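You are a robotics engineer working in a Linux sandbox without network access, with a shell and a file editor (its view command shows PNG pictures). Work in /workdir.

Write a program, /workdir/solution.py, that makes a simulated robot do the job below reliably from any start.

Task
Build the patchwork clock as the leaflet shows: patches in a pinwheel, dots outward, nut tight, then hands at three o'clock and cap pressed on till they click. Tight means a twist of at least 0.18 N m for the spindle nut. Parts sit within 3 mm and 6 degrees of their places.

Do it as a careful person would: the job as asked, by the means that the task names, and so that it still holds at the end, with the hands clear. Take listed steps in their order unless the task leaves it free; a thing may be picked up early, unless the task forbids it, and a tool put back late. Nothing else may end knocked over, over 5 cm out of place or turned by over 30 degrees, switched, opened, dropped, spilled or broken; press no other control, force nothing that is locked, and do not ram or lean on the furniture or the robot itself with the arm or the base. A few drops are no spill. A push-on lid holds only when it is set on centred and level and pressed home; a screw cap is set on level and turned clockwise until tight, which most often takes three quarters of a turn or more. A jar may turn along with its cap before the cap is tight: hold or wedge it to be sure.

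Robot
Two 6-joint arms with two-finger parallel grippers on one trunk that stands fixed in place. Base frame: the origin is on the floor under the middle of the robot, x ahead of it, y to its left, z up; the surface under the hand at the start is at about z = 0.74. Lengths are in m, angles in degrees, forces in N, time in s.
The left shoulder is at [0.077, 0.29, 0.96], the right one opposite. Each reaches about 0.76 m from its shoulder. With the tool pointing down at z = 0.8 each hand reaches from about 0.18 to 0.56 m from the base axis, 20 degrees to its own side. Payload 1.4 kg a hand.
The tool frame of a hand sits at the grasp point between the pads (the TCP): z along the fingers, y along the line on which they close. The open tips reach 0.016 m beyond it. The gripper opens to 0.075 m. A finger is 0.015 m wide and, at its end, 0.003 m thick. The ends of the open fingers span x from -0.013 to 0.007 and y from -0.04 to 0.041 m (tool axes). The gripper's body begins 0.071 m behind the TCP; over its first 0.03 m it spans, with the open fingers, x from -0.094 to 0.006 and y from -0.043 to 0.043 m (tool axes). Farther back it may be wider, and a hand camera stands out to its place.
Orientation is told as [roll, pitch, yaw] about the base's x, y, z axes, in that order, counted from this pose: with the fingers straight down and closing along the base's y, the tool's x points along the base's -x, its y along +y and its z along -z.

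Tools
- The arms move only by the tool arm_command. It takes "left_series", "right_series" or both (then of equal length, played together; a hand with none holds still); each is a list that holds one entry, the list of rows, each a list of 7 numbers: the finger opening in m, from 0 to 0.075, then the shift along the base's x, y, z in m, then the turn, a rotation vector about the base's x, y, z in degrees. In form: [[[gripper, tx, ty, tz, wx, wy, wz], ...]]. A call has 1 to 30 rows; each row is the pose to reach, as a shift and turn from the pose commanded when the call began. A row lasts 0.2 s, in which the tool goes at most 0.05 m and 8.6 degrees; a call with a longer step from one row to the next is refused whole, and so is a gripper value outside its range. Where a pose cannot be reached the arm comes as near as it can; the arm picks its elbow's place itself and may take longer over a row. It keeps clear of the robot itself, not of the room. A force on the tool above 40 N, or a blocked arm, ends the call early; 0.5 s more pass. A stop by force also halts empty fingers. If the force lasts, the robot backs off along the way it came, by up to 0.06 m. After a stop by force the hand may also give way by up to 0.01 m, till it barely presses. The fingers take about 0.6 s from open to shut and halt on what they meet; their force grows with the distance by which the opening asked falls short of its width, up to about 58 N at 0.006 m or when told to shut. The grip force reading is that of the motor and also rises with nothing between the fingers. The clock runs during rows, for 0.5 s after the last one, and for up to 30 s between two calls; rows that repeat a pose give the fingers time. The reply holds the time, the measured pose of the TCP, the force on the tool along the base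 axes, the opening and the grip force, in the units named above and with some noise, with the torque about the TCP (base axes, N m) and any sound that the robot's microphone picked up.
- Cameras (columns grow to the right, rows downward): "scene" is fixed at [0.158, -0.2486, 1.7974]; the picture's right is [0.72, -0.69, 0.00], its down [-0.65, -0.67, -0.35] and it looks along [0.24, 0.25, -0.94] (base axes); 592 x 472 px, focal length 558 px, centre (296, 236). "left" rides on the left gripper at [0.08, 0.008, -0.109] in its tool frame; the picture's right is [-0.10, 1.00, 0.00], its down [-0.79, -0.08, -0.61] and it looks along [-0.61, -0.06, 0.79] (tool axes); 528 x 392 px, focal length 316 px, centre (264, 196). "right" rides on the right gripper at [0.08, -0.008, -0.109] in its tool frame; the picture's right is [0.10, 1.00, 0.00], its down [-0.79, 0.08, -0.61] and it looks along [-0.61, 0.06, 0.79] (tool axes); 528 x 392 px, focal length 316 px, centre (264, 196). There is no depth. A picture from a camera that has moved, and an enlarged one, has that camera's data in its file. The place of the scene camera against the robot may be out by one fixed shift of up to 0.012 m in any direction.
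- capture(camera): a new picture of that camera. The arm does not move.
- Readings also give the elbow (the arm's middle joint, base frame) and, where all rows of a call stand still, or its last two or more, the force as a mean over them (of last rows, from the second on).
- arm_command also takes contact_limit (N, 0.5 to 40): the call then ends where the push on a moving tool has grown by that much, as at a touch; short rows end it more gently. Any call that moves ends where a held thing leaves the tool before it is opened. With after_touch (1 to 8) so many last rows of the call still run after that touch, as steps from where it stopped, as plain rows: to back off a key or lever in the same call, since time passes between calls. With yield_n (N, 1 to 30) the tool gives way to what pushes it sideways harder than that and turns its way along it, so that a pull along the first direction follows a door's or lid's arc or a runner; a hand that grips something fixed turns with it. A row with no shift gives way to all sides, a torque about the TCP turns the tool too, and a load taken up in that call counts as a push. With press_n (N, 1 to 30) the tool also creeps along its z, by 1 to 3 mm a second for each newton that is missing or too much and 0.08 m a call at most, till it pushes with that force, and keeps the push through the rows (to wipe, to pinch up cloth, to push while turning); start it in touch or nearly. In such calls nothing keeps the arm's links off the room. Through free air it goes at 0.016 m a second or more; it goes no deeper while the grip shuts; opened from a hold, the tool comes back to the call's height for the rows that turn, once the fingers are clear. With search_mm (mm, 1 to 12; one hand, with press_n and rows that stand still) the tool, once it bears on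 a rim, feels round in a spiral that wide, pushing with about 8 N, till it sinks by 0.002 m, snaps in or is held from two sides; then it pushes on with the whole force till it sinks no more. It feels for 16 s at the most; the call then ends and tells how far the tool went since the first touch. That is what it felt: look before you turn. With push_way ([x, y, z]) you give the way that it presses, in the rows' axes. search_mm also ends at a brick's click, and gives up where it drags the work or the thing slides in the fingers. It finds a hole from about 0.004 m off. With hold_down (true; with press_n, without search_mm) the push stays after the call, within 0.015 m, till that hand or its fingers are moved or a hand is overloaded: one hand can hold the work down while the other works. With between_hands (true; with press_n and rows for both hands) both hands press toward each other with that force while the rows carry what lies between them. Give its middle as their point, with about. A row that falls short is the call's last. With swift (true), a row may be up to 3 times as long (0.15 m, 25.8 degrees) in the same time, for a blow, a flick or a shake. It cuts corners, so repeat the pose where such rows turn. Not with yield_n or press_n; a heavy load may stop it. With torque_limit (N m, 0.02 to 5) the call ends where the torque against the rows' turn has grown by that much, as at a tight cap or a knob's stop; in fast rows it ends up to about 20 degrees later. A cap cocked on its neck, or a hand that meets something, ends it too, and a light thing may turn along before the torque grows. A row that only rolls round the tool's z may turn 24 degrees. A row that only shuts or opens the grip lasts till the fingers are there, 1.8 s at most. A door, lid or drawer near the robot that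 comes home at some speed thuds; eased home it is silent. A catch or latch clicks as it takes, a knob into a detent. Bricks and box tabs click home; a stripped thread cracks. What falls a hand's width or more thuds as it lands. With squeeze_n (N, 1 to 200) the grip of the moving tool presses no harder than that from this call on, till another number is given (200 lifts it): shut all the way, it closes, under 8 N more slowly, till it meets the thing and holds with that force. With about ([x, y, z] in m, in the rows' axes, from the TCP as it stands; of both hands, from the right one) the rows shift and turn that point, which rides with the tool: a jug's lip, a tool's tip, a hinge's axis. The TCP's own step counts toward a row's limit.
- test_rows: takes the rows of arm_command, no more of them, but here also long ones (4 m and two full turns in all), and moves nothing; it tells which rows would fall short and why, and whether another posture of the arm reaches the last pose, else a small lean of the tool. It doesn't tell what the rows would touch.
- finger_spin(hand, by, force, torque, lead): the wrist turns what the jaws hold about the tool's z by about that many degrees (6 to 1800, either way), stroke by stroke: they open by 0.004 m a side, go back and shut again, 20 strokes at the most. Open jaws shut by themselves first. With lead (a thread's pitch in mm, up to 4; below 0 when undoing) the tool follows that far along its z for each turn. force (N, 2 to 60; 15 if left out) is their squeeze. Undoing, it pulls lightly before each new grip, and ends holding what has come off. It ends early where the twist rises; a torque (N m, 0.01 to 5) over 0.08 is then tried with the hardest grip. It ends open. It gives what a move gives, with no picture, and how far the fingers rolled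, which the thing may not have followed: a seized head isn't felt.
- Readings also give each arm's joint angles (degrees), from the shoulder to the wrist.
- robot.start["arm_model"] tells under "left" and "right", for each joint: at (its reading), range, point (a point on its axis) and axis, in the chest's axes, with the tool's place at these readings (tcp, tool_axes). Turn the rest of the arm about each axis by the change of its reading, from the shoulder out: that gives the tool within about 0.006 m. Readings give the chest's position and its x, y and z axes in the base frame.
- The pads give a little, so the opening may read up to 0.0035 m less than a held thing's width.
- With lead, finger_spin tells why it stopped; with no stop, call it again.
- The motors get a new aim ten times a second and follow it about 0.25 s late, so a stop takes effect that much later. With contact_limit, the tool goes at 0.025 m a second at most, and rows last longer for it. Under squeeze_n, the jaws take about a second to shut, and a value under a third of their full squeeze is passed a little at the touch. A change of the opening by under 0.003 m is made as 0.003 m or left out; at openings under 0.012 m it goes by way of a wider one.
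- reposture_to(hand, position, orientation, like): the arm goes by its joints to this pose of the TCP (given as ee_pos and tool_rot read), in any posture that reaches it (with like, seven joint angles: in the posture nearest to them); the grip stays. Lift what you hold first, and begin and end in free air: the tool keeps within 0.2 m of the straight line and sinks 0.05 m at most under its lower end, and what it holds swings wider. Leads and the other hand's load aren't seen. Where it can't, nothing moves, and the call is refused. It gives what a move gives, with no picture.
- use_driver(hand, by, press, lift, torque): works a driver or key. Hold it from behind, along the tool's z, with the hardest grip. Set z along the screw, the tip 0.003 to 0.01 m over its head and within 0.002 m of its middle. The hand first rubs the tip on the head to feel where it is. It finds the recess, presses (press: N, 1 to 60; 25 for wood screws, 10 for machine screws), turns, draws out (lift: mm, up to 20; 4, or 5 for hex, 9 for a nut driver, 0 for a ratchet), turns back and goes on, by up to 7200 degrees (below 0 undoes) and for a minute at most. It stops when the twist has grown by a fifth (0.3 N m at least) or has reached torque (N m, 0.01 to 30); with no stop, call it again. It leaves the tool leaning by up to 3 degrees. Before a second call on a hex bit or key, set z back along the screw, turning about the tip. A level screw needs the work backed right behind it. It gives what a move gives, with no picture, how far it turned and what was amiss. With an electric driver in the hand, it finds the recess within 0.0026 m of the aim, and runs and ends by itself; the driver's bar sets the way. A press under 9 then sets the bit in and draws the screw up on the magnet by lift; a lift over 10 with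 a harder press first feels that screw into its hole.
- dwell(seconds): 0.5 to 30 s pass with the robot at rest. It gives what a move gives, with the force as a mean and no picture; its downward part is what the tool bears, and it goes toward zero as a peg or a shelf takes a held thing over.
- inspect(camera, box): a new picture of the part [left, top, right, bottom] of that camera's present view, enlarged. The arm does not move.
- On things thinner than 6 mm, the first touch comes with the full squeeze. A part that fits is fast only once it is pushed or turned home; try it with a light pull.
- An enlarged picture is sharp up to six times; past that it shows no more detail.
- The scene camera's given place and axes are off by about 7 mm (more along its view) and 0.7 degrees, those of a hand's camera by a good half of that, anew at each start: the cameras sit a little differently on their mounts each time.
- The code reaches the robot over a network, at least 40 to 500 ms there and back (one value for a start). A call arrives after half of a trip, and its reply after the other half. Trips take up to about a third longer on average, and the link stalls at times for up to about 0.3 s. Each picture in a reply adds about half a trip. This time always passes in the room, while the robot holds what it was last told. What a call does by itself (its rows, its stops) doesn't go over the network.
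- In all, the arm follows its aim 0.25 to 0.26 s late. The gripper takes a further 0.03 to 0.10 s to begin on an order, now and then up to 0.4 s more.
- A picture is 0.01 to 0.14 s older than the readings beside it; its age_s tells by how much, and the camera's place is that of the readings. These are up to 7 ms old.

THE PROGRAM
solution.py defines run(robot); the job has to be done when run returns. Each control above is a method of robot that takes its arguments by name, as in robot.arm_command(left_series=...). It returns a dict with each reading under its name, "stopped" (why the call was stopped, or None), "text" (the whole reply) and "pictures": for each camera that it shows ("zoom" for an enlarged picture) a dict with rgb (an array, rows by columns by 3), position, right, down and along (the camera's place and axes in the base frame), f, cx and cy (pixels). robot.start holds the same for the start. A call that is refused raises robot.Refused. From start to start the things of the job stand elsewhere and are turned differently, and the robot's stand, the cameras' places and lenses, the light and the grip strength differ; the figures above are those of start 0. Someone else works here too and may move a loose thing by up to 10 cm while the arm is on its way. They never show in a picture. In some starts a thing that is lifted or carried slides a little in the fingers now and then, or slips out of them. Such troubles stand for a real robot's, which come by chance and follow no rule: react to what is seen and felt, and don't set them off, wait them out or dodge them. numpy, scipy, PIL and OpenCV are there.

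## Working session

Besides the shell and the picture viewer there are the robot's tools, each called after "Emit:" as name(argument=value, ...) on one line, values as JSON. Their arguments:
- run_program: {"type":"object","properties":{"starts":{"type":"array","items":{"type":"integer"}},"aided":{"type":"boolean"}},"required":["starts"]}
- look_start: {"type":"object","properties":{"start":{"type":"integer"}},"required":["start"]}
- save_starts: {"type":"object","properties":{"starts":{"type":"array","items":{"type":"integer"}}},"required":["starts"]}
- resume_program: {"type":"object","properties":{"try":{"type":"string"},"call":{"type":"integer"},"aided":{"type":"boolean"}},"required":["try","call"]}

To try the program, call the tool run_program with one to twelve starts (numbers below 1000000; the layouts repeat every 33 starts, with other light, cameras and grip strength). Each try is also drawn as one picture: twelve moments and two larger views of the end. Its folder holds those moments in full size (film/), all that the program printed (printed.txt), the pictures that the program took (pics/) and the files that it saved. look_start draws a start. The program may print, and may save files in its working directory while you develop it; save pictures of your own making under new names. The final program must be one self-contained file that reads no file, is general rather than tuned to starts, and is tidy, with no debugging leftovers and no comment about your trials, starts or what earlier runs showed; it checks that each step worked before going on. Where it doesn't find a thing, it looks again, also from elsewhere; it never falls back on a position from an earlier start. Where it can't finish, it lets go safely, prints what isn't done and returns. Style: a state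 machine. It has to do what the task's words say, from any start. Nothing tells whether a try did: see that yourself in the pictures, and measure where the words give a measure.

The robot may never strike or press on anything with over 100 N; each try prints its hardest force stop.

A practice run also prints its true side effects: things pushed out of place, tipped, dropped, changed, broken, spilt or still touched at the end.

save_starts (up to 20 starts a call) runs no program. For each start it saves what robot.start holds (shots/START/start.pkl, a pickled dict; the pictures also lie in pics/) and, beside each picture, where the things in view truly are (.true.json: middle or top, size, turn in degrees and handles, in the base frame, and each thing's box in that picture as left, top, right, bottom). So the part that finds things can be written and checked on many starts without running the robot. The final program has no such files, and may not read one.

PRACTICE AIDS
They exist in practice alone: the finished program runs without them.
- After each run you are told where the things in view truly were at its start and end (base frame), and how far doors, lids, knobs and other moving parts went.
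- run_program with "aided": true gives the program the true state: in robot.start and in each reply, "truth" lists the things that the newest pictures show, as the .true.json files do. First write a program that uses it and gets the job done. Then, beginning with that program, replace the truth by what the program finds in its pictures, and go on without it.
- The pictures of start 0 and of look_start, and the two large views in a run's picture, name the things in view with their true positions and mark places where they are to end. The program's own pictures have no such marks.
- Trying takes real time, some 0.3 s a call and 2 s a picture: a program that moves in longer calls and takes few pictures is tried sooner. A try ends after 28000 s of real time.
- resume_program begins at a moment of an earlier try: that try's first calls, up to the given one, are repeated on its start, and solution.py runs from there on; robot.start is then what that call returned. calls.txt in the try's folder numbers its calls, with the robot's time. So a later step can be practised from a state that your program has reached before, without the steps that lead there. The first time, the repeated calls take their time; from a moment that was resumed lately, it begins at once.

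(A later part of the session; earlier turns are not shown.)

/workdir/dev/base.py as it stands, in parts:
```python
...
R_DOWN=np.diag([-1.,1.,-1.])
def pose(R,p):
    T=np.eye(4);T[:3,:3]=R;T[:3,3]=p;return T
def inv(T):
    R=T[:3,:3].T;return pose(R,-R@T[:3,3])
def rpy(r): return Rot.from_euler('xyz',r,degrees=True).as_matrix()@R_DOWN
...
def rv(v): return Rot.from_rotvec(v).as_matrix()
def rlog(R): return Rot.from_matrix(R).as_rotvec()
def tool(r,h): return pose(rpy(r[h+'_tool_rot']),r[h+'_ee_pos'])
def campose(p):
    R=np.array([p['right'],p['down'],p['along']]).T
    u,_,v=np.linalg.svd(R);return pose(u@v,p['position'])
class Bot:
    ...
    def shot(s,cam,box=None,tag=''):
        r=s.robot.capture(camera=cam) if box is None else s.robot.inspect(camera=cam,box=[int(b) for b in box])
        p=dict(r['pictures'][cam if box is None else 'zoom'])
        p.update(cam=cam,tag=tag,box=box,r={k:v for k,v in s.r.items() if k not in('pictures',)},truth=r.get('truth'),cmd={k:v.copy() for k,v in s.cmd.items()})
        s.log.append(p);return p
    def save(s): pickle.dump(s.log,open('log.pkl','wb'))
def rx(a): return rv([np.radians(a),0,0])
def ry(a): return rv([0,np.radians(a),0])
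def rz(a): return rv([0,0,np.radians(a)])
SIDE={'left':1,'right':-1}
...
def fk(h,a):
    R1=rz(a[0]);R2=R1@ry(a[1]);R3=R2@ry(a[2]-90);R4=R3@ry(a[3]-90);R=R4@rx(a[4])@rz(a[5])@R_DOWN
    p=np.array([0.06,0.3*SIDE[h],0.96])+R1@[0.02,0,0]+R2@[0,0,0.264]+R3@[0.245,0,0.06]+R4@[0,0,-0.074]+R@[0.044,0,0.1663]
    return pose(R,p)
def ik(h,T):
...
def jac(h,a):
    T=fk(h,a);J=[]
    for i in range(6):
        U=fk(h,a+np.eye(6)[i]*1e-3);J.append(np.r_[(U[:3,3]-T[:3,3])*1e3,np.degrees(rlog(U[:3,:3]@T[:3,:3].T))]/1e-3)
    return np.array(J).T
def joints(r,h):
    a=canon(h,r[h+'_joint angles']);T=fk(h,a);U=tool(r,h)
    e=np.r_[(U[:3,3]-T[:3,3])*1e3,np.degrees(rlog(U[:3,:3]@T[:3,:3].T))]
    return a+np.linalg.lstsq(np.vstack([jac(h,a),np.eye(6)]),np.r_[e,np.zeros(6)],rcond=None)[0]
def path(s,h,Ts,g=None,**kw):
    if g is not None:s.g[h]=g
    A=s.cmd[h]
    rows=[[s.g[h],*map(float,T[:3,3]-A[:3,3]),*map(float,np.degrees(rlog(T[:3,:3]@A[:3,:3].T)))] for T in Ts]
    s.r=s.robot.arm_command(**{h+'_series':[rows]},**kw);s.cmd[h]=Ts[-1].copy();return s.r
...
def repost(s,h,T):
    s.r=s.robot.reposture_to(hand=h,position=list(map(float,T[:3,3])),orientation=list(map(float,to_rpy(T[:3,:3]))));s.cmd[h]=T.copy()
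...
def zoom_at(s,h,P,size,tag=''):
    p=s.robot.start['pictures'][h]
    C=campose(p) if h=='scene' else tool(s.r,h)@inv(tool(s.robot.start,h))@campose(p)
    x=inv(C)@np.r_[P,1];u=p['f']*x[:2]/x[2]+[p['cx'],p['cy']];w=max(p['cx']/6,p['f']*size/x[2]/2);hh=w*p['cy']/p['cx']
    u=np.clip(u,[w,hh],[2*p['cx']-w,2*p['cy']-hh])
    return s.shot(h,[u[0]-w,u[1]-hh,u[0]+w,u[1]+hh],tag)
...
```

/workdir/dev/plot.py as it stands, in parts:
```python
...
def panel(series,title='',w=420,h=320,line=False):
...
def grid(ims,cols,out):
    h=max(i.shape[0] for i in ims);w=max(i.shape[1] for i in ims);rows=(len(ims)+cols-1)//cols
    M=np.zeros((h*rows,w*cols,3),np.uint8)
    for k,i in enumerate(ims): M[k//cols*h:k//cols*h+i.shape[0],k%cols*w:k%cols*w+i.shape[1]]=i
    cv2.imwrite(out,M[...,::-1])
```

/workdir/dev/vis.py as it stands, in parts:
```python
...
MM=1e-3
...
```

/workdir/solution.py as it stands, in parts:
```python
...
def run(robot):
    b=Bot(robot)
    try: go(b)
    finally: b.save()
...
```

View /workdir/dev/m1.png

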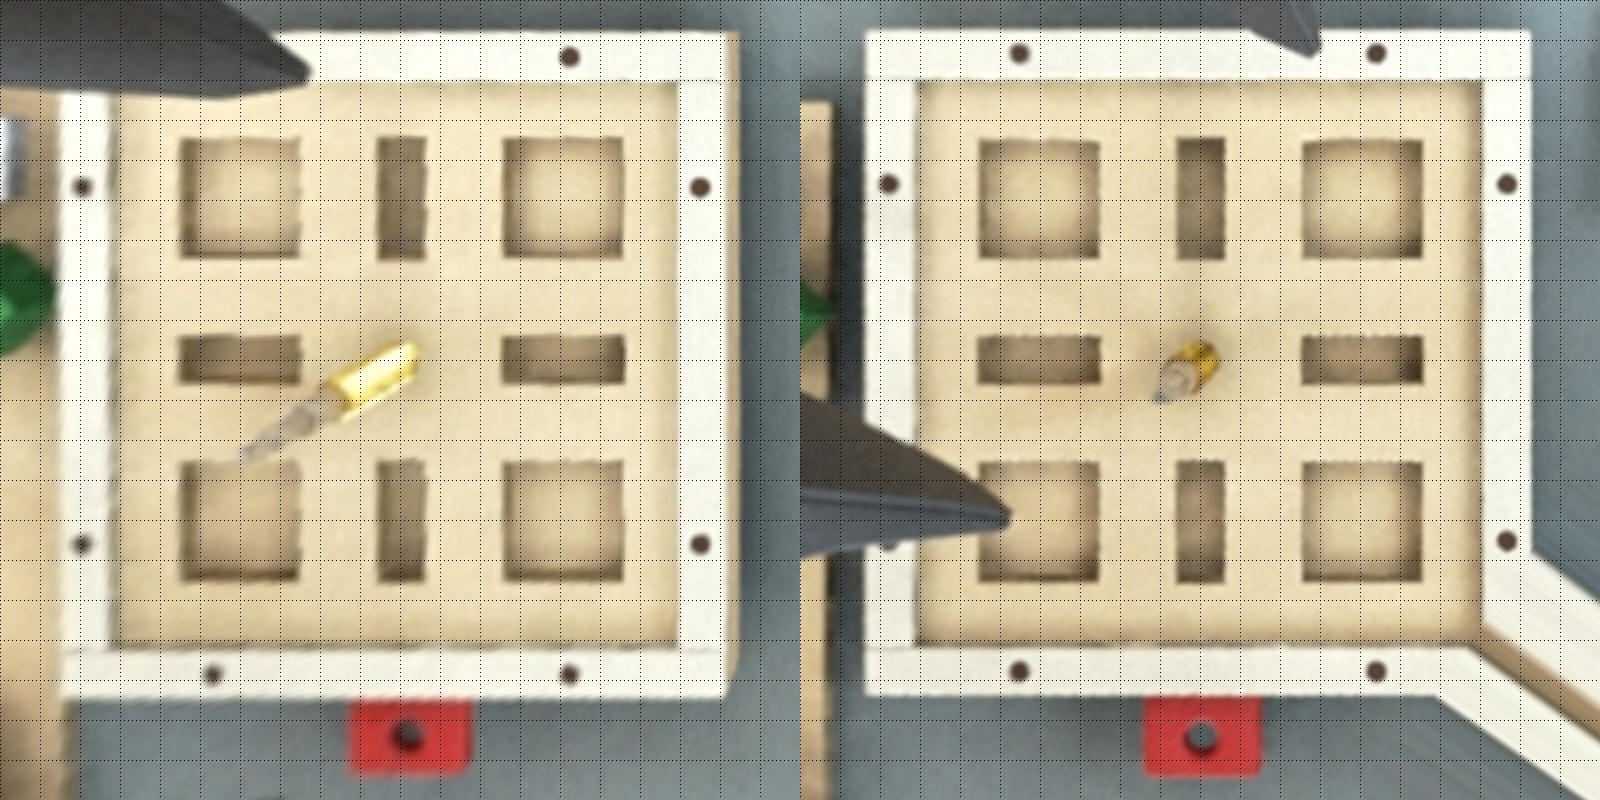

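```bash
cd /workdir/dev && cat > t5.py <<'E'
from vis import *
from plot import *
from scipy.optimize import least_squares
np.set_printoptions(precision=2,suppress=True,linewidth=200)
V=pickle.load(open('boardviews.pkl','rb'))
def grav(h,a):
    def pot(a):
        R1=rz(a[0]);R2=R1@ry(a[1]);R3=R2@ry(a[2]-90);R4=R3@ry(a[3]-90);R=R4@rx(a[4])@rz(a[5])@R_DOWN
        e=R2@[0,0,.264];w=e+R3@[.245,0,.06];W=w+R4@[0,0,-.074]
        return 9.8*(1.3*e[2]/2+1.0*(e[2]+w[2])/2+0.45*w[2]+0.4*W[2]+0.7*(W+R@[0.005,0,0.06])[2])
    return np.array([-(pot(a+d)-pot(a-d))/np.radians(.02) for d in np.eye(6)*.01])
ims=[]
for run,h in(('010_start1','left'),('010_start1','right'),('009_start2','left')):
    L=[p for p in V if p['run']==run and p['cam']==h and p['dots'][0].sum()>4]
    Q=np.array([joints(p['r'],h) for p in L]);E=np.array([ik(h,p['cmd'][h]) for p in L])-Q;G=np.array([grav(h,q) for q in Q])
    X0=inv(tool(L[0]['r'],h))@campose(L[0])
    XX=np.array([np.r_[(M:=inv(X0)@inv(fk(h,q))@campose(p))[:3,3]*1e3,np.degrees(rlog(M[:3,:3]))] for p,q in zip(L,Q)]);print('mount sd',XX.std(0))
    Q=np.array([ik(h,campose(p)@inv(X0)) for p in L])
    def res(x,use,full=False):
        B=L[0]['B']@pose(rz(x[3]),x[:3]*MM);M=pose(rv(np.radians(x[7:10])),x[4:7]*MM)@X0;o=[];dq=[]
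        for p,q,e,g in zip(L,Q,E,G):
            a=q+x[10:16]+use[0]*x[16:22]*g+use[1]*x[22:28]*np.tanh(e/.3)+use[2]*x[28:34]*np.tanh(g/.05)+use[3]*x[34:40]*(q-Q.mean(0))/57
            Tt=B@inv(p['T'])@inv(M);D=inv(fk(h,a))@Tt
            o.append(np.r_[D[:3,3]*1e3,np.degrees(rlog(D[:3,:3]))*4])
            if full: dq.append(ik(h,Tt)-q)
        if full: return np.array(o),np.array(dq)
        return np.r_[np.ravel(o),x[:4]/[1,1,5,1],x[4:7]/5,x[7:10]/.7,x[10:]/4]
    for use in([0,0,0,0],[1,0,0,0],[1,1,0,0],[1,1,1,0],[1,1,1,1]):
        r=least_squares(res,np.zeros(40),args=(use,));o,dq=res(r.x,use,True)
        print(run,h,len(L),use,'rms',o.std(0)/[1,1,1,4,4,4])
    print(' board',r.x[:4],'mount',r.x[4:10]);print(r.x[10:].reshape(-1,6))
    print(' tool rot err',np.mean([np.degrees(rlog((p['B']@inv(p['T']))[:3,:3]@campose(p)[:3,:3].T)) for p in L],0))
    if run[:3]=='009':
        I=np.array([p['tag']=='rand' for p in L]);ims+=[panel([(E[I,j],dq[I,j])],f'dq{j+1} vs cmd err',300,240) for j in range(6)]
    else: ims+=[panel([((G if 0<j<5 else Q)[s,j],dq[s,j]) for s in(E[:,j]>0,E[:,j]<0)],f'dq{j+1} vs grav',300,240) for j in range(6)]
grid(ims,6,'m1.png')
E
time python3 t5.py
```

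```text
mount sd [0.26 0.1  0.15 0.05 0.07 0.06]
010_start1 left 23 [0, 0, 0, 0] rms [0.79 0.8  1.13 0.17 0.17 0.21]
010_start1 left 23 [1, 0, 0, 0] rms [0.81 0.72 1.11 0.15 0.15 0.18]
010_start1 left 23 [1, 1, 0, 0] rms [0.5  0.53 0.76 0.08 0.1  0.13]
010_start1 left 23 [1, 1, 1, 0] rms [0.5  0.52 0.75 0.07 0.1  0.13]
010_start1 left 23 [1, 1, 1, 1] rms [0.52 0.42 0.63 0.07 0.09 0.14]
 board [-0.51  0.47 -1.7  -0.18] mount [-2.25 -0.76  1.19 -0.05 -0.05 -0.02]
[[-0.2   1.15 -0.47  0.37  2.54  1.06]
 [-0.   -0.11  0.15  0.53 -1.84 -0.04]
 [-0.23 -0.11 -0.04 -0.06 -0.17 -0.01]
 [ 0.    1.15 -0.47  0.12  0.04 -0.66]
 [-0.76  1.    0.76  0.87 -0.34 -0.14]]
 tool rot err [ 2.7  -0.8   1.28]
mount sd [0.24 0.14 0.26 0.06 0.09 0.07]
010_start1 right 19 [0, 0, 0, 0] rms [0.85 0.48 0.86 0.15 0.15 0.18]
010_start1 right 19 [1, 0, 0, 0] rms [0.7  0.6  0.7  0.13 0.13 0.17]
010_start1 right 19 [1, 1, 0, 0] rms [0.37 0.5  0.53 0.08 0.1  0.1 ]
010_start1 right 19 [1, 1, 1, 0] rms [0.33 0.5  0.53 0.09 0.09 0.09]
010_start1 right 19 [1, 1, 1, 1] rms [0.31 0.39 0.45 0.07 0.08 0.11]
 board [ 0.61  0.47  2.23 -0.08] mount [ 2.42  1.29 -2.29 -0.48 -0.08  0.06]
[[ 0.16  0.66  0.92 -1.17 -0.27 -2.48]
 [ 0.   -0.22 -0.13  0.33  1.48  0.05]
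 [-0.18 -0.09 -0.07 -0.08 -0.06 -0.06]
 [ 0.    0.66  0.92  0.15  0.13  0.99]
 [ 0.42  0.94 -1.28 -1.08  0.86  0.11]]
 tool rot err [ 0.43 -0.27 -2.17]
mount sd [0.38 0.41 0.27 0.13 0.09 0.12]
009_start2 left 90 [0, 0, 0, 0] rms [0.51 1.29 0.57 0.11 0.11 0.16]
009_start2 left 90 [1, 0, 0, 0] rms [0.48 1.29 0.52 0.11 0.1  0.16]
009_start2 left 90 [1, 1, 0, 0] rms [0.28 0.43 0.25 0.07 0.06 0.06]
009_start2 left 90 [1, 1, 1, 0] rms [0.27 0.42 0.25 0.07 0.06 0.06]
009_start2 left 90 [1, 1, 1, 1] rms [0.23 0.41 0.25 0.07 0.05 0.06]
 board [-0.19  0.04 -1.87  0.5 ] mount [ 0.16  1.69 -3.14  0.32  0.23  0.04]
[[ 0.45  0.46 -0.54  2.04  0.31 -2.15]
 [-0.    0.1  -0.16 -0.56  0.03 -0.01]
 [-0.22 -0.06 -0.02 -0.09 -0.13 -0.08]
 [-0.    0.46 -0.54  0.23  0.03 -0.14]
 [-1.81 -1.21  0.6  -0.13  0.64  0.2 ]]
 tool rot err [ 1.38  2.12 -2.27]
real	0m32.860s
user	0m40.700s
sys	0m0.152s
```

View /workdir/dev/m1.png

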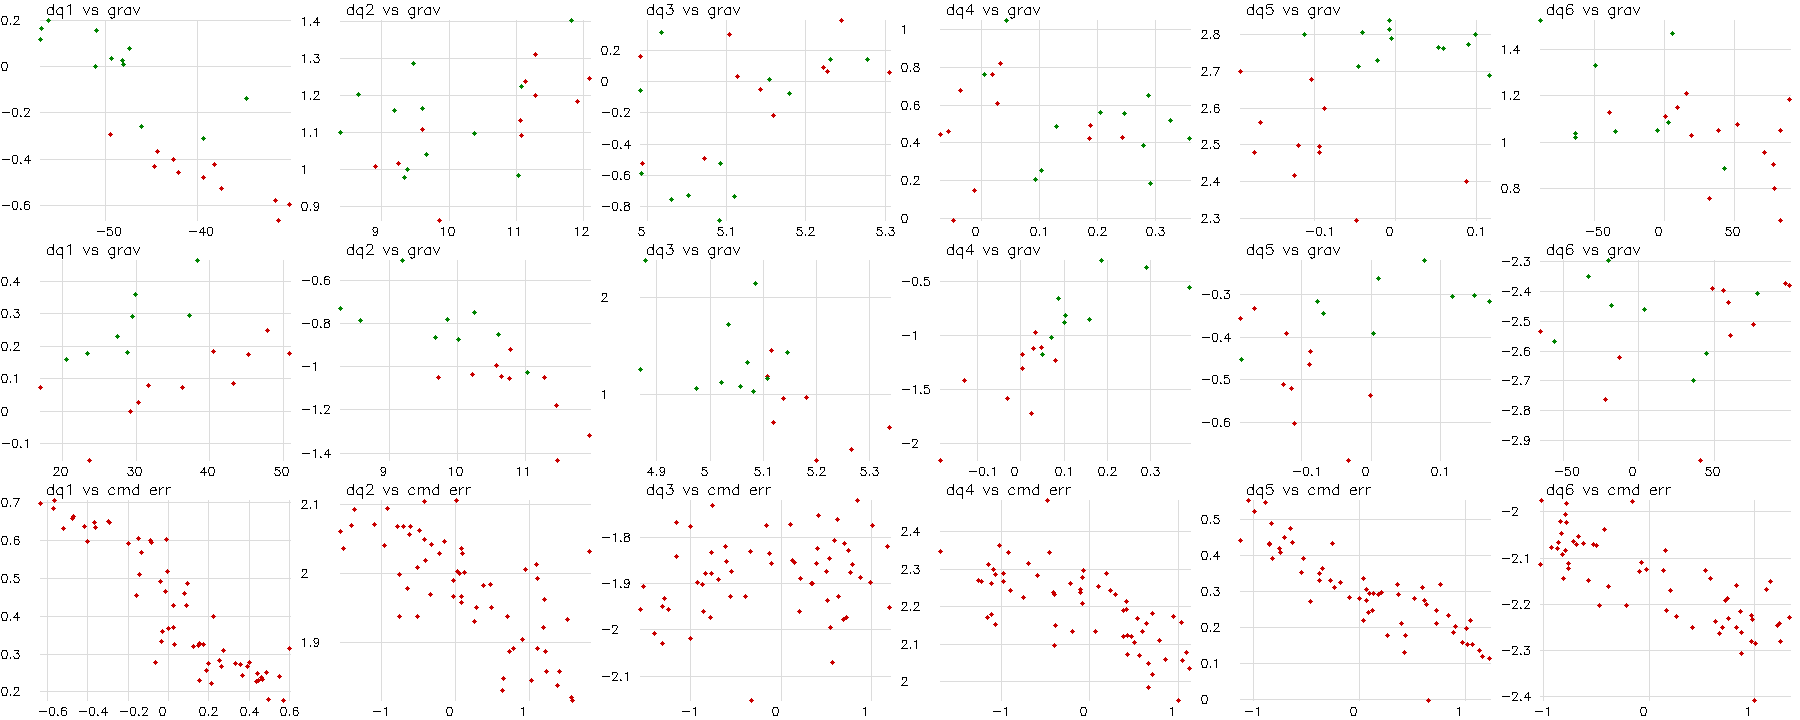

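```bash
cd /workdir && cat > solution.py <<'E'
import sys; sys.path.insert(0,'/workdir/dev')
from base import *
def run(robot):
    b=Bot(robot);h='left';out=[]
    T=pose(rpy([0,-5,-30]),[0.44,0.07,0.89]);b.repost(h,T);a=ik(h,T)
    def rec(tag): out.append((tag,ik(h,b.cmd[h]),joints(b.r,h),b.r[h+'_ft_force']+b.r[h+'_ft_torque']))
    sg=np.array([0.5,1.3,-1,1,1,1])
    for d in [0.1]*30+[-0.1]*55:
        a=a+d*sg;b.path(h,[fk(h,a)]);rec('ramp')
    rng=np.random.default_rng(0)
    for i in range(70):
        q=joints(b.r,h);A=np.array([0.6,2.0,-1.4,1.2,1.2,1.0])*rng.uniform(0.8,2.0,6)*(1 if (i//5)%2==0 else -1)
        b.path(h,[fk(h,q),fk(h,q+A),fk(h,q)]);out.append(('pulse',A,joints(b.r,h)-q,0))
    pickle.dump(out,open('out.pkl','wb'))
E
```

```text
(no output)
```

Emit:
run_program(starts=[2,5])

```text
start 2: the program ran to its end; ended at 168 s after 156 calls; force stops 0; side effects: clock board is still touched; picture: runs/011_start2/film.png
truly, at the start (base frame, m): clock board middle [0.457, 0.05, 0.782], turned -90.0 degrees; clock patch middle [0.378, 0.178, 0.758], turned 12.0 degrees; clock patch middle [0.386, 0.313, 0.758], turned -45.0 degrees; clock patch middle [0.556, 0.25, 0.758], turned -147.0 degrees; clock patch middle [0.496, 0.343, 0.758], turned -60.0 degrees; hour strip middle [0.534, -0.095, 0.753], turned 0.0 degrees; hour strip middle [0.55, -0.152, 0.753], turned -90.0 degrees; hour strip middle [0.55, -0.208, 0.753], turned -90.0 degrees; hour strip middle [0.584, -0.28, 0.753], turned 19.0 degrees; centre square middle [0.478, -0.106, 0.755], turned 73.0 degrees; spindle nut middle [0.46, -0.18, 0.75], turned 180.0 degrees; hour hand middle [0.419, -0.124, 0.75], turned -87.0 degrees; minute hand middle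 [0.231, -0.169, 0.744], turned -3.0 degrees; spindle cap middle [0.435, -0.266, 0.752], turned -72.0 degrees; patch board middle [0.465, 0.265, 0.743], turned -90.0 degrees; clock parts board middle [0.48, -0.18, 0.746], turned -90.0 degrees
truly, at the end (base frame, m): clock board middle [0.457, 0.05, 0.782], turned -90.0 degrees; clock patch middle [0.378, 0.178, 0.758], turned 12.0 degrees; clock patch middle [0.386, 0.313, 0.758], turned -45.0 degrees; clock patch middle [0.556, 0.25, 0.758], turned -147.0 degrees; clock patch middle [0.496, 0.343, 0.758], turned -60.0 degrees; hour strip middle [0.534, -0.095, 0.753], turned 0.0 degrees; hour strip middle [0.55, -0.152, 0.753], turned -90.0 degrees; hour strip middle [0.55, -0.208, 0.753], turned -90.0 degrees; hour strip middle [0.584, -0.28, 0.753], turned 19.0 degrees; centre square middle [0.478, -0.106, 0.755], turned 73.0 degrees; spindle nut middle [0.46, -0.18, 0.75], turned 180.0 degrees; hour hand middle [0.419, -0.124, 0.75], turned -87.0 degrees; minute hand middle [0.231, -0.169, 0.744], turned -3.0 degrees; spindle cap middle [0.435, -0.266, 0.752], turned -72.0 degrees; patch board middle [0.465, 0.265, 0.743], turned -90.0 degrees; clock parts board middle [0.48, -0.18, 0.746], turned -90.0 degrees

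start 5: the program ran to its end; ended at 164 s after 156 calls; force stops 0; side effects: clock board is still touched; picture: runs/011_start5/film.png
truly, at the start (base frame, m): clock board middle [0.497, 0.107, 0.782], turned -92.0 degrees; clock patch middle [0.473, 0.285, 0.758], turned -32.0 degrees; clock patch middle [0.485, 0.433, 0.752], turned -106.0 degrees; clock patch middle [0.643, 0.269, 0.752], turned 165.0 degrees; clock patch middle [0.562, 0.3, 0.758], turned -173.0 degrees; hour strip middle [0.6, -0.046, 0.753], turned -90.0 degrees; hour strip middle [0.497, -0.068, 0.753], turned 131.0 degrees; hour strip middle [0.635, -0.175, 0.753], turned 156.0 degrees; hour strip middle [0.58, -0.237, 0.753], turned -83.0 degrees; centre square middle [0.478, -0.174, 0.755], turned -88.0 degrees; spindle nut middle [0.544, -0.125, 0.75], turned 27.0 degrees; hour hand middle [0.408, -0.089, 0.748], turned -87.0 degrees; minute hand middle [0.398, -0.174, 0.748], turned -154.0 degrees; spindle cap middle [0.51, -0.2, 0.752], turned 180.0 degrees; patch board middle [0.515, 0.315, 0.743], turned -90.0 degrees
truly, at the end (base frame, m): clock board middle [0.497, 0.107, 0.782], turned -92.0 degrees; clock patch middle [0.473, 0.285, 0.758], turned -32.0 degrees; clock patch middle [0.485, 0.433, 0.752], turned -106.0 degrees; clock patch middle [0.643, 0.269, 0.752], turned 165.0 degrees; clock patch middle [0.562, 0.3, 0.758], turned -173.0 degrees; hour strip middle [0.6, -0.046, 0.753], turned -90.0 degrees; hour strip middle [0.497, -0.068, 0.753], turned 131.0 degrees; hour strip middle [0.635, -0.175, 0.753], turned 156.0 degrees; hour strip middle [0.58, -0.237, 0.753], turned -83.0 degrees; centre square middle [0.478, -0.174,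 0.755], turned -88.0 degrees; spindle nut middle [0.544, -0.125, 0.75], turned 27.0 degrees; hour hand middle [0.408, -0.089, 0.748], turned -87.0 degrees; minute hand middle [0.398, -0.174, 0.748], turned -154.0 degrees; spindle cap middle [0.51, -0.2, 0.752], turned 180.0 degrees; clock parts board middle [0.53, -0.13, 0.746], turned -90.0 degrees; patch board middle [0.515, 0.315, 0.743], turned -90.0 degrees
```

```bash
cd /workdir/dev; ls -l --time-style=full-iso ../runs/011*/{out.pkl,solution.py}; cat > t6.py <<'E'
from base import *
from plot import *
import glob
ims=[]
for f in sorted(glob.glob('../runs/*/out.pkl'))[-2:]:
    o=pickle.load(open(f,'rb'))
    C=np.array([x[1] for x in o if x[0]=='ramp']);Q=np.array([x[2] for x in o if x[0]=='ramp'])
    ims+=[panel([(C[:,j]-Q[0,j],Q[:,j]-Q[0,j])],f'j{j+1} q vs cmd',310,260,True) for j in range(6)]
    C=np.array([x[1] for x in o if x[0]=='pulse']);Q=np.array([x[2] for x in o if x[0]=='pulse'])
    ims+=[panel([(s*C[s*C[:,j]>0,j],s*Q[s*C[:,j]>0,j]) for s in(1,-1)],f'j{j+1} dq vs pulse',310,260) for j in range(6)]
grid(ims,6,'m1.png')
E
python3 t6.py
```

```text
-rw-r--r-- 1 agent agent 30365 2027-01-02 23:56:55.359100076 +0000 ../runs/011_start2/out.pkl
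-rw-r--r-- 1 agent agent   705 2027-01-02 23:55:06.210619821 +0000 ../runs/011_start2/solution.py
-rw-r--r-- 1 agent agent 30365 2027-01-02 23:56:51.308650683 +0000 ../runs/011_start5/out.pkl
-rw-r--r-- 1 agent agent   705 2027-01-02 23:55:06.722106995 +0000 ../runs/011_start5/solution.py
```

View /workdir/dev/m1.png

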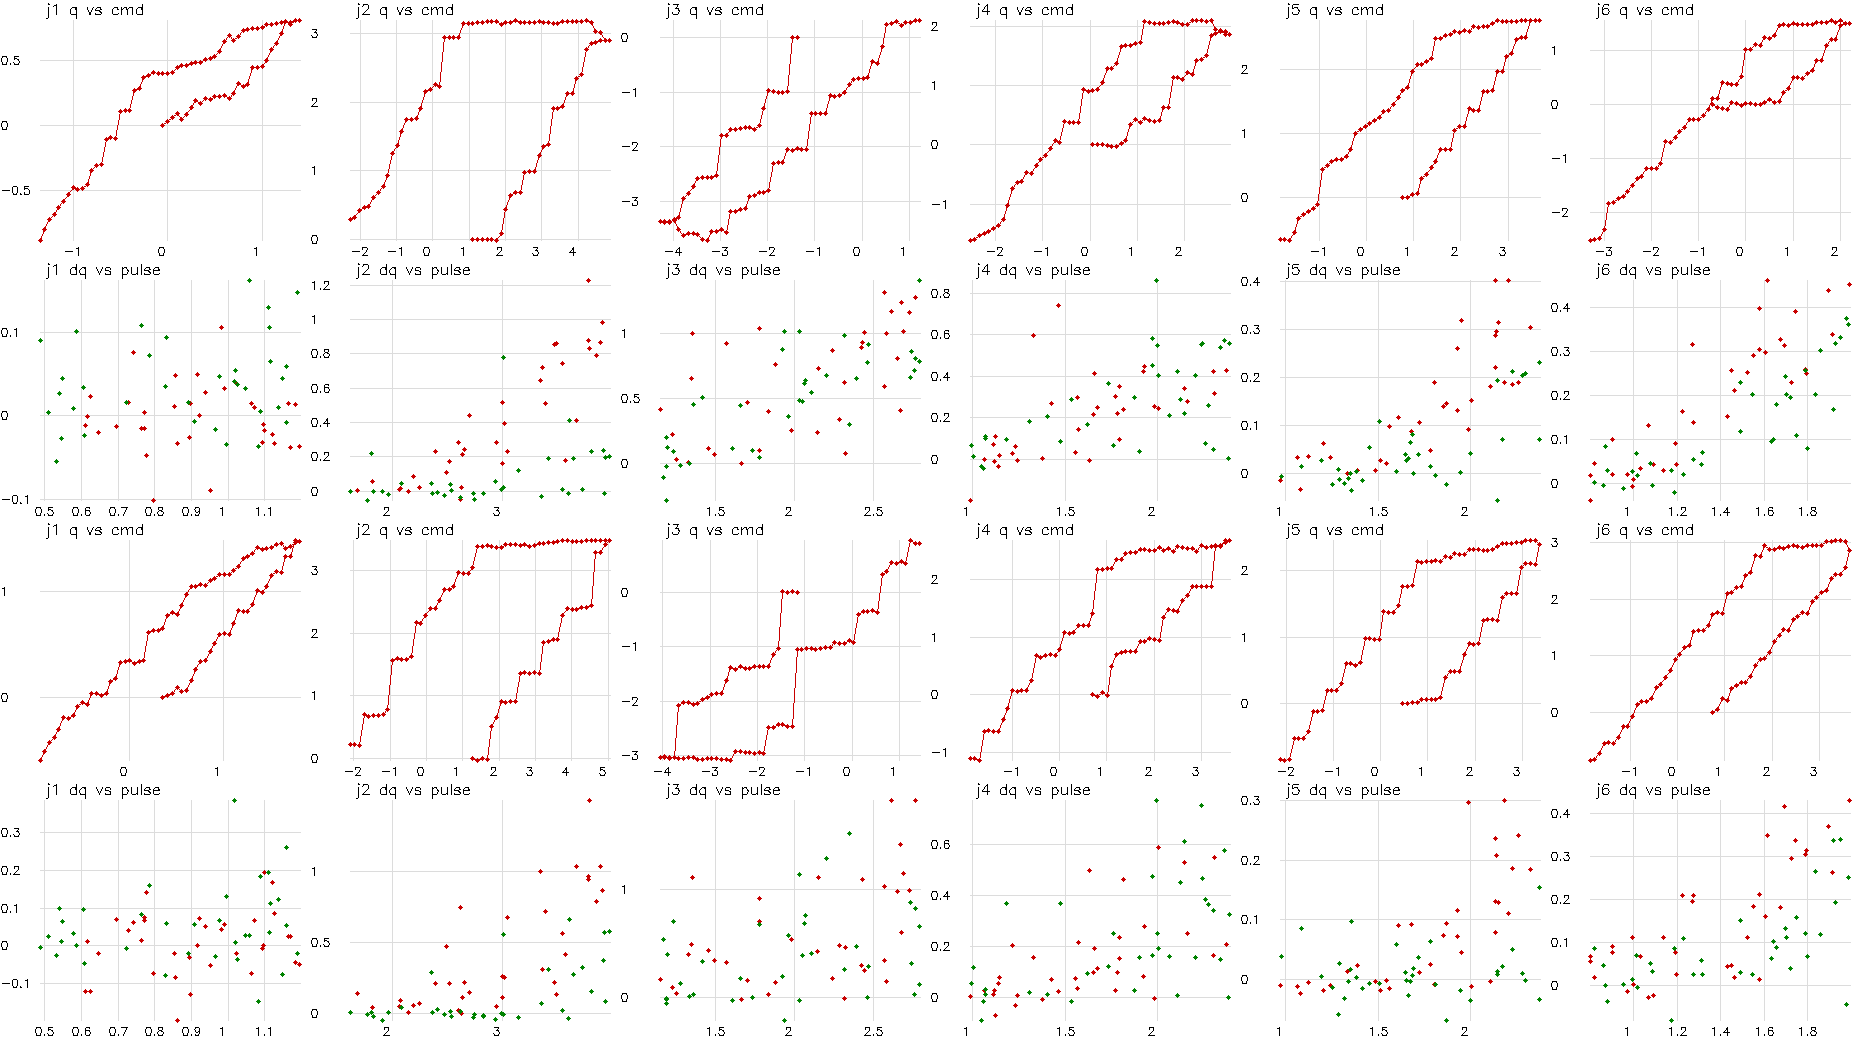

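```bash
cd /workdir/dev && cat > t7.py <<'E'
from base import *
import glob,json
np.set_printoptions(precision=3,suppress=True,linewidth=200)
for f in sorted(glob.glob('../runs/011*/out.pkl')):
    o=[x for x in pickle.load(open(f,'rb')) if x[0]=='ramp']
    E=np.radians([x[1]-x[2] for x in o]);tau=np.array([(jac('left',x[2])*np.array([57.3e-3]*3+[1]*3)[:,None]).T@-np.array(x[3]) for x in o])
    for j in range(6):
        k=np.polyfit(E[:,j],tau[:,j],1);print(j,k,np.std(np.polyval(k,E[:,j])-tau[:,j]).round(3),end=' | ')
    print()
for s in range(33):
    for c in('left','right'):
        t=[t for t in json.load(open(f'/workdir/shots/{s}/pics/000_{c}.true.json'))['things'] if t['name'].split()[-1] not in('board','patch','strip','square','nut','hand','cap')]
        if t: print(s,[(x['name'],x['centre'],x['size'],x['yaw']) for x in t]);break
E
python3 t7.py | cut -c1-220 | head -20
cd /workdir; cat >> dev/base.py <<'E'
def okq(a): return a is not None and abs(a[3])<85 and a[2]>30 and abs(a[5])<114 and abs(a[4])<80
DB=np.array([0.5,1.6,0.9,1.0,1.0,0.9])
def jmove(b,h,a1,hold=1):
    a0=ik(h,b.cmd[h]);n=1;a2=a1+np.sign(a1-a0)*DB
    while True:
        Ts=[fk(h,a0+(a2-a0)*k/n) for k in range(n+1)]
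        if all(np.linalg.norm(A[:3,3]-B[:3,3])<0.045 and np.degrees(np.linalg.norm(rlog(A[:3,:3]@B[:3,:3].T)))<7.5 for A,B in zip(Ts,Ts[1:])):break
        n+=1
    Ts=Ts[1:]+[Ts[-1]]*hold+[fk(h,a1)]
    while Ts: b.path(h,Ts[:12]);Ts=Ts[12:]
E
cat > solution.py <<'E'
import sys; sys.path.insert(0,'/workdir/dev')
from base import *
def run(robot):
    b=Bot(robot)
    try: go(b)
    finally: b.save()
def go(b):
    tr=b.r['truth'];rng=np.random.default_rng(int(tr[1]['centre'][0]*1000))
    bd=[t for t in tr if t['name']=='clock board'][0];c=np.array(bd['centre'])
    for h in('left','right'):
        s=SIDE[h];b.repost(h,pose(rpy([0,0,0]),[0.25,0.38*s,0.97]))
    b.shot('scene',tag='scene')
    for h in('left','right'):
        s=SIDE[h]
        for x,y,z,p,yw in[(0.25,0.3,0.99,15,0),(0.40,0.3,0.99,-5,0),(0.38,0.14,0.99,-5,-25),(0.25,0.14,0.99,15,-25)]:
            a=ik(h,pose(rpy([0,p,yw*s]),[x,y*s,z]))
            if not okq(a): a=ik(h,pose(rpy([0,p,yw*s]),[x,y*s,z-0.05]))
            jmove(b,h,a);b.shot(h,tag='survey')
        n=0
        for i in range(2000):
            R=rz(-s*38+rng.uniform(-70,70))@ry(rng.uniform(-35,15))@rx(rng.uniform(-15,15))@R_DOWN
            p=c+[0,0,rng.uniform(0.11,0.15)];p=p+R[:,0]*[1,1,0]*0.04-R[:,2]*[1,1,0]*0.12
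            a=ik(h,pose(R,p))
            if not okq(a): continue
            n+=1;jmove(b,h,a);b.shot(h,tag='view')
            if n==3: break
        for t in tr:
            if 'board' in t['name'] or 'leaflet' in t['name'] or ('patch' in t['name'])!=(h=='left'): continue
            P=np.array(t['centre']);n=0
            for i in range(2000):
                R=rz(rng.uniform(-90,90))@ry(rng.uniform(-5-i/3,5))@R_DOWN
                p=P+[0,0,0.045 if np.linalg.norm(P[:2]-c[:2])>0.18 else 0.06]+R[:,0]*[1,1,0]*0.01;a=ik(h,pose(R,p));a2=ik(h,pose(R,p-R[:,2]*0.06))
                if not(okq(a) and okq(a2)): continue
                jmove(b,h,a2,0);jmove(b,h,a);b.shot(h,tag='near')['thing']=t;b.zoom_at(h,P,max(t['size'])*1.5+0.05,'part')['thing']=t;jmove(b,h,a2,0);n+=1
                if n==(2 if 'hand' in t['name'] else 1): break
        jmove(b,h,ik(h,pose(rpy([0,0,0]),[0.25,0.38*s,0.97])))
E
```

```text
0 [32.701 -0.044] 0.213 | 1 [-26.655  -0.197] 0.517 | 2 [160.961  -0.018] 1.037 | 3 [-139.426   -0.251] 0.792 | 4 [8.564 0.003] 0.09 | 5 [3.645 0.011] 0.033 | 
0 [33.46  -0.044] 0.218 | 1 [-31.707  -0.294] 0.491 | 2 [141.001   0.171] 1.129 | 3 [-123.66    -0.137] 0.697 | 4 [7.999 0.005] 0.081 | 5 [3.361 0.006] 0.031 | 
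```

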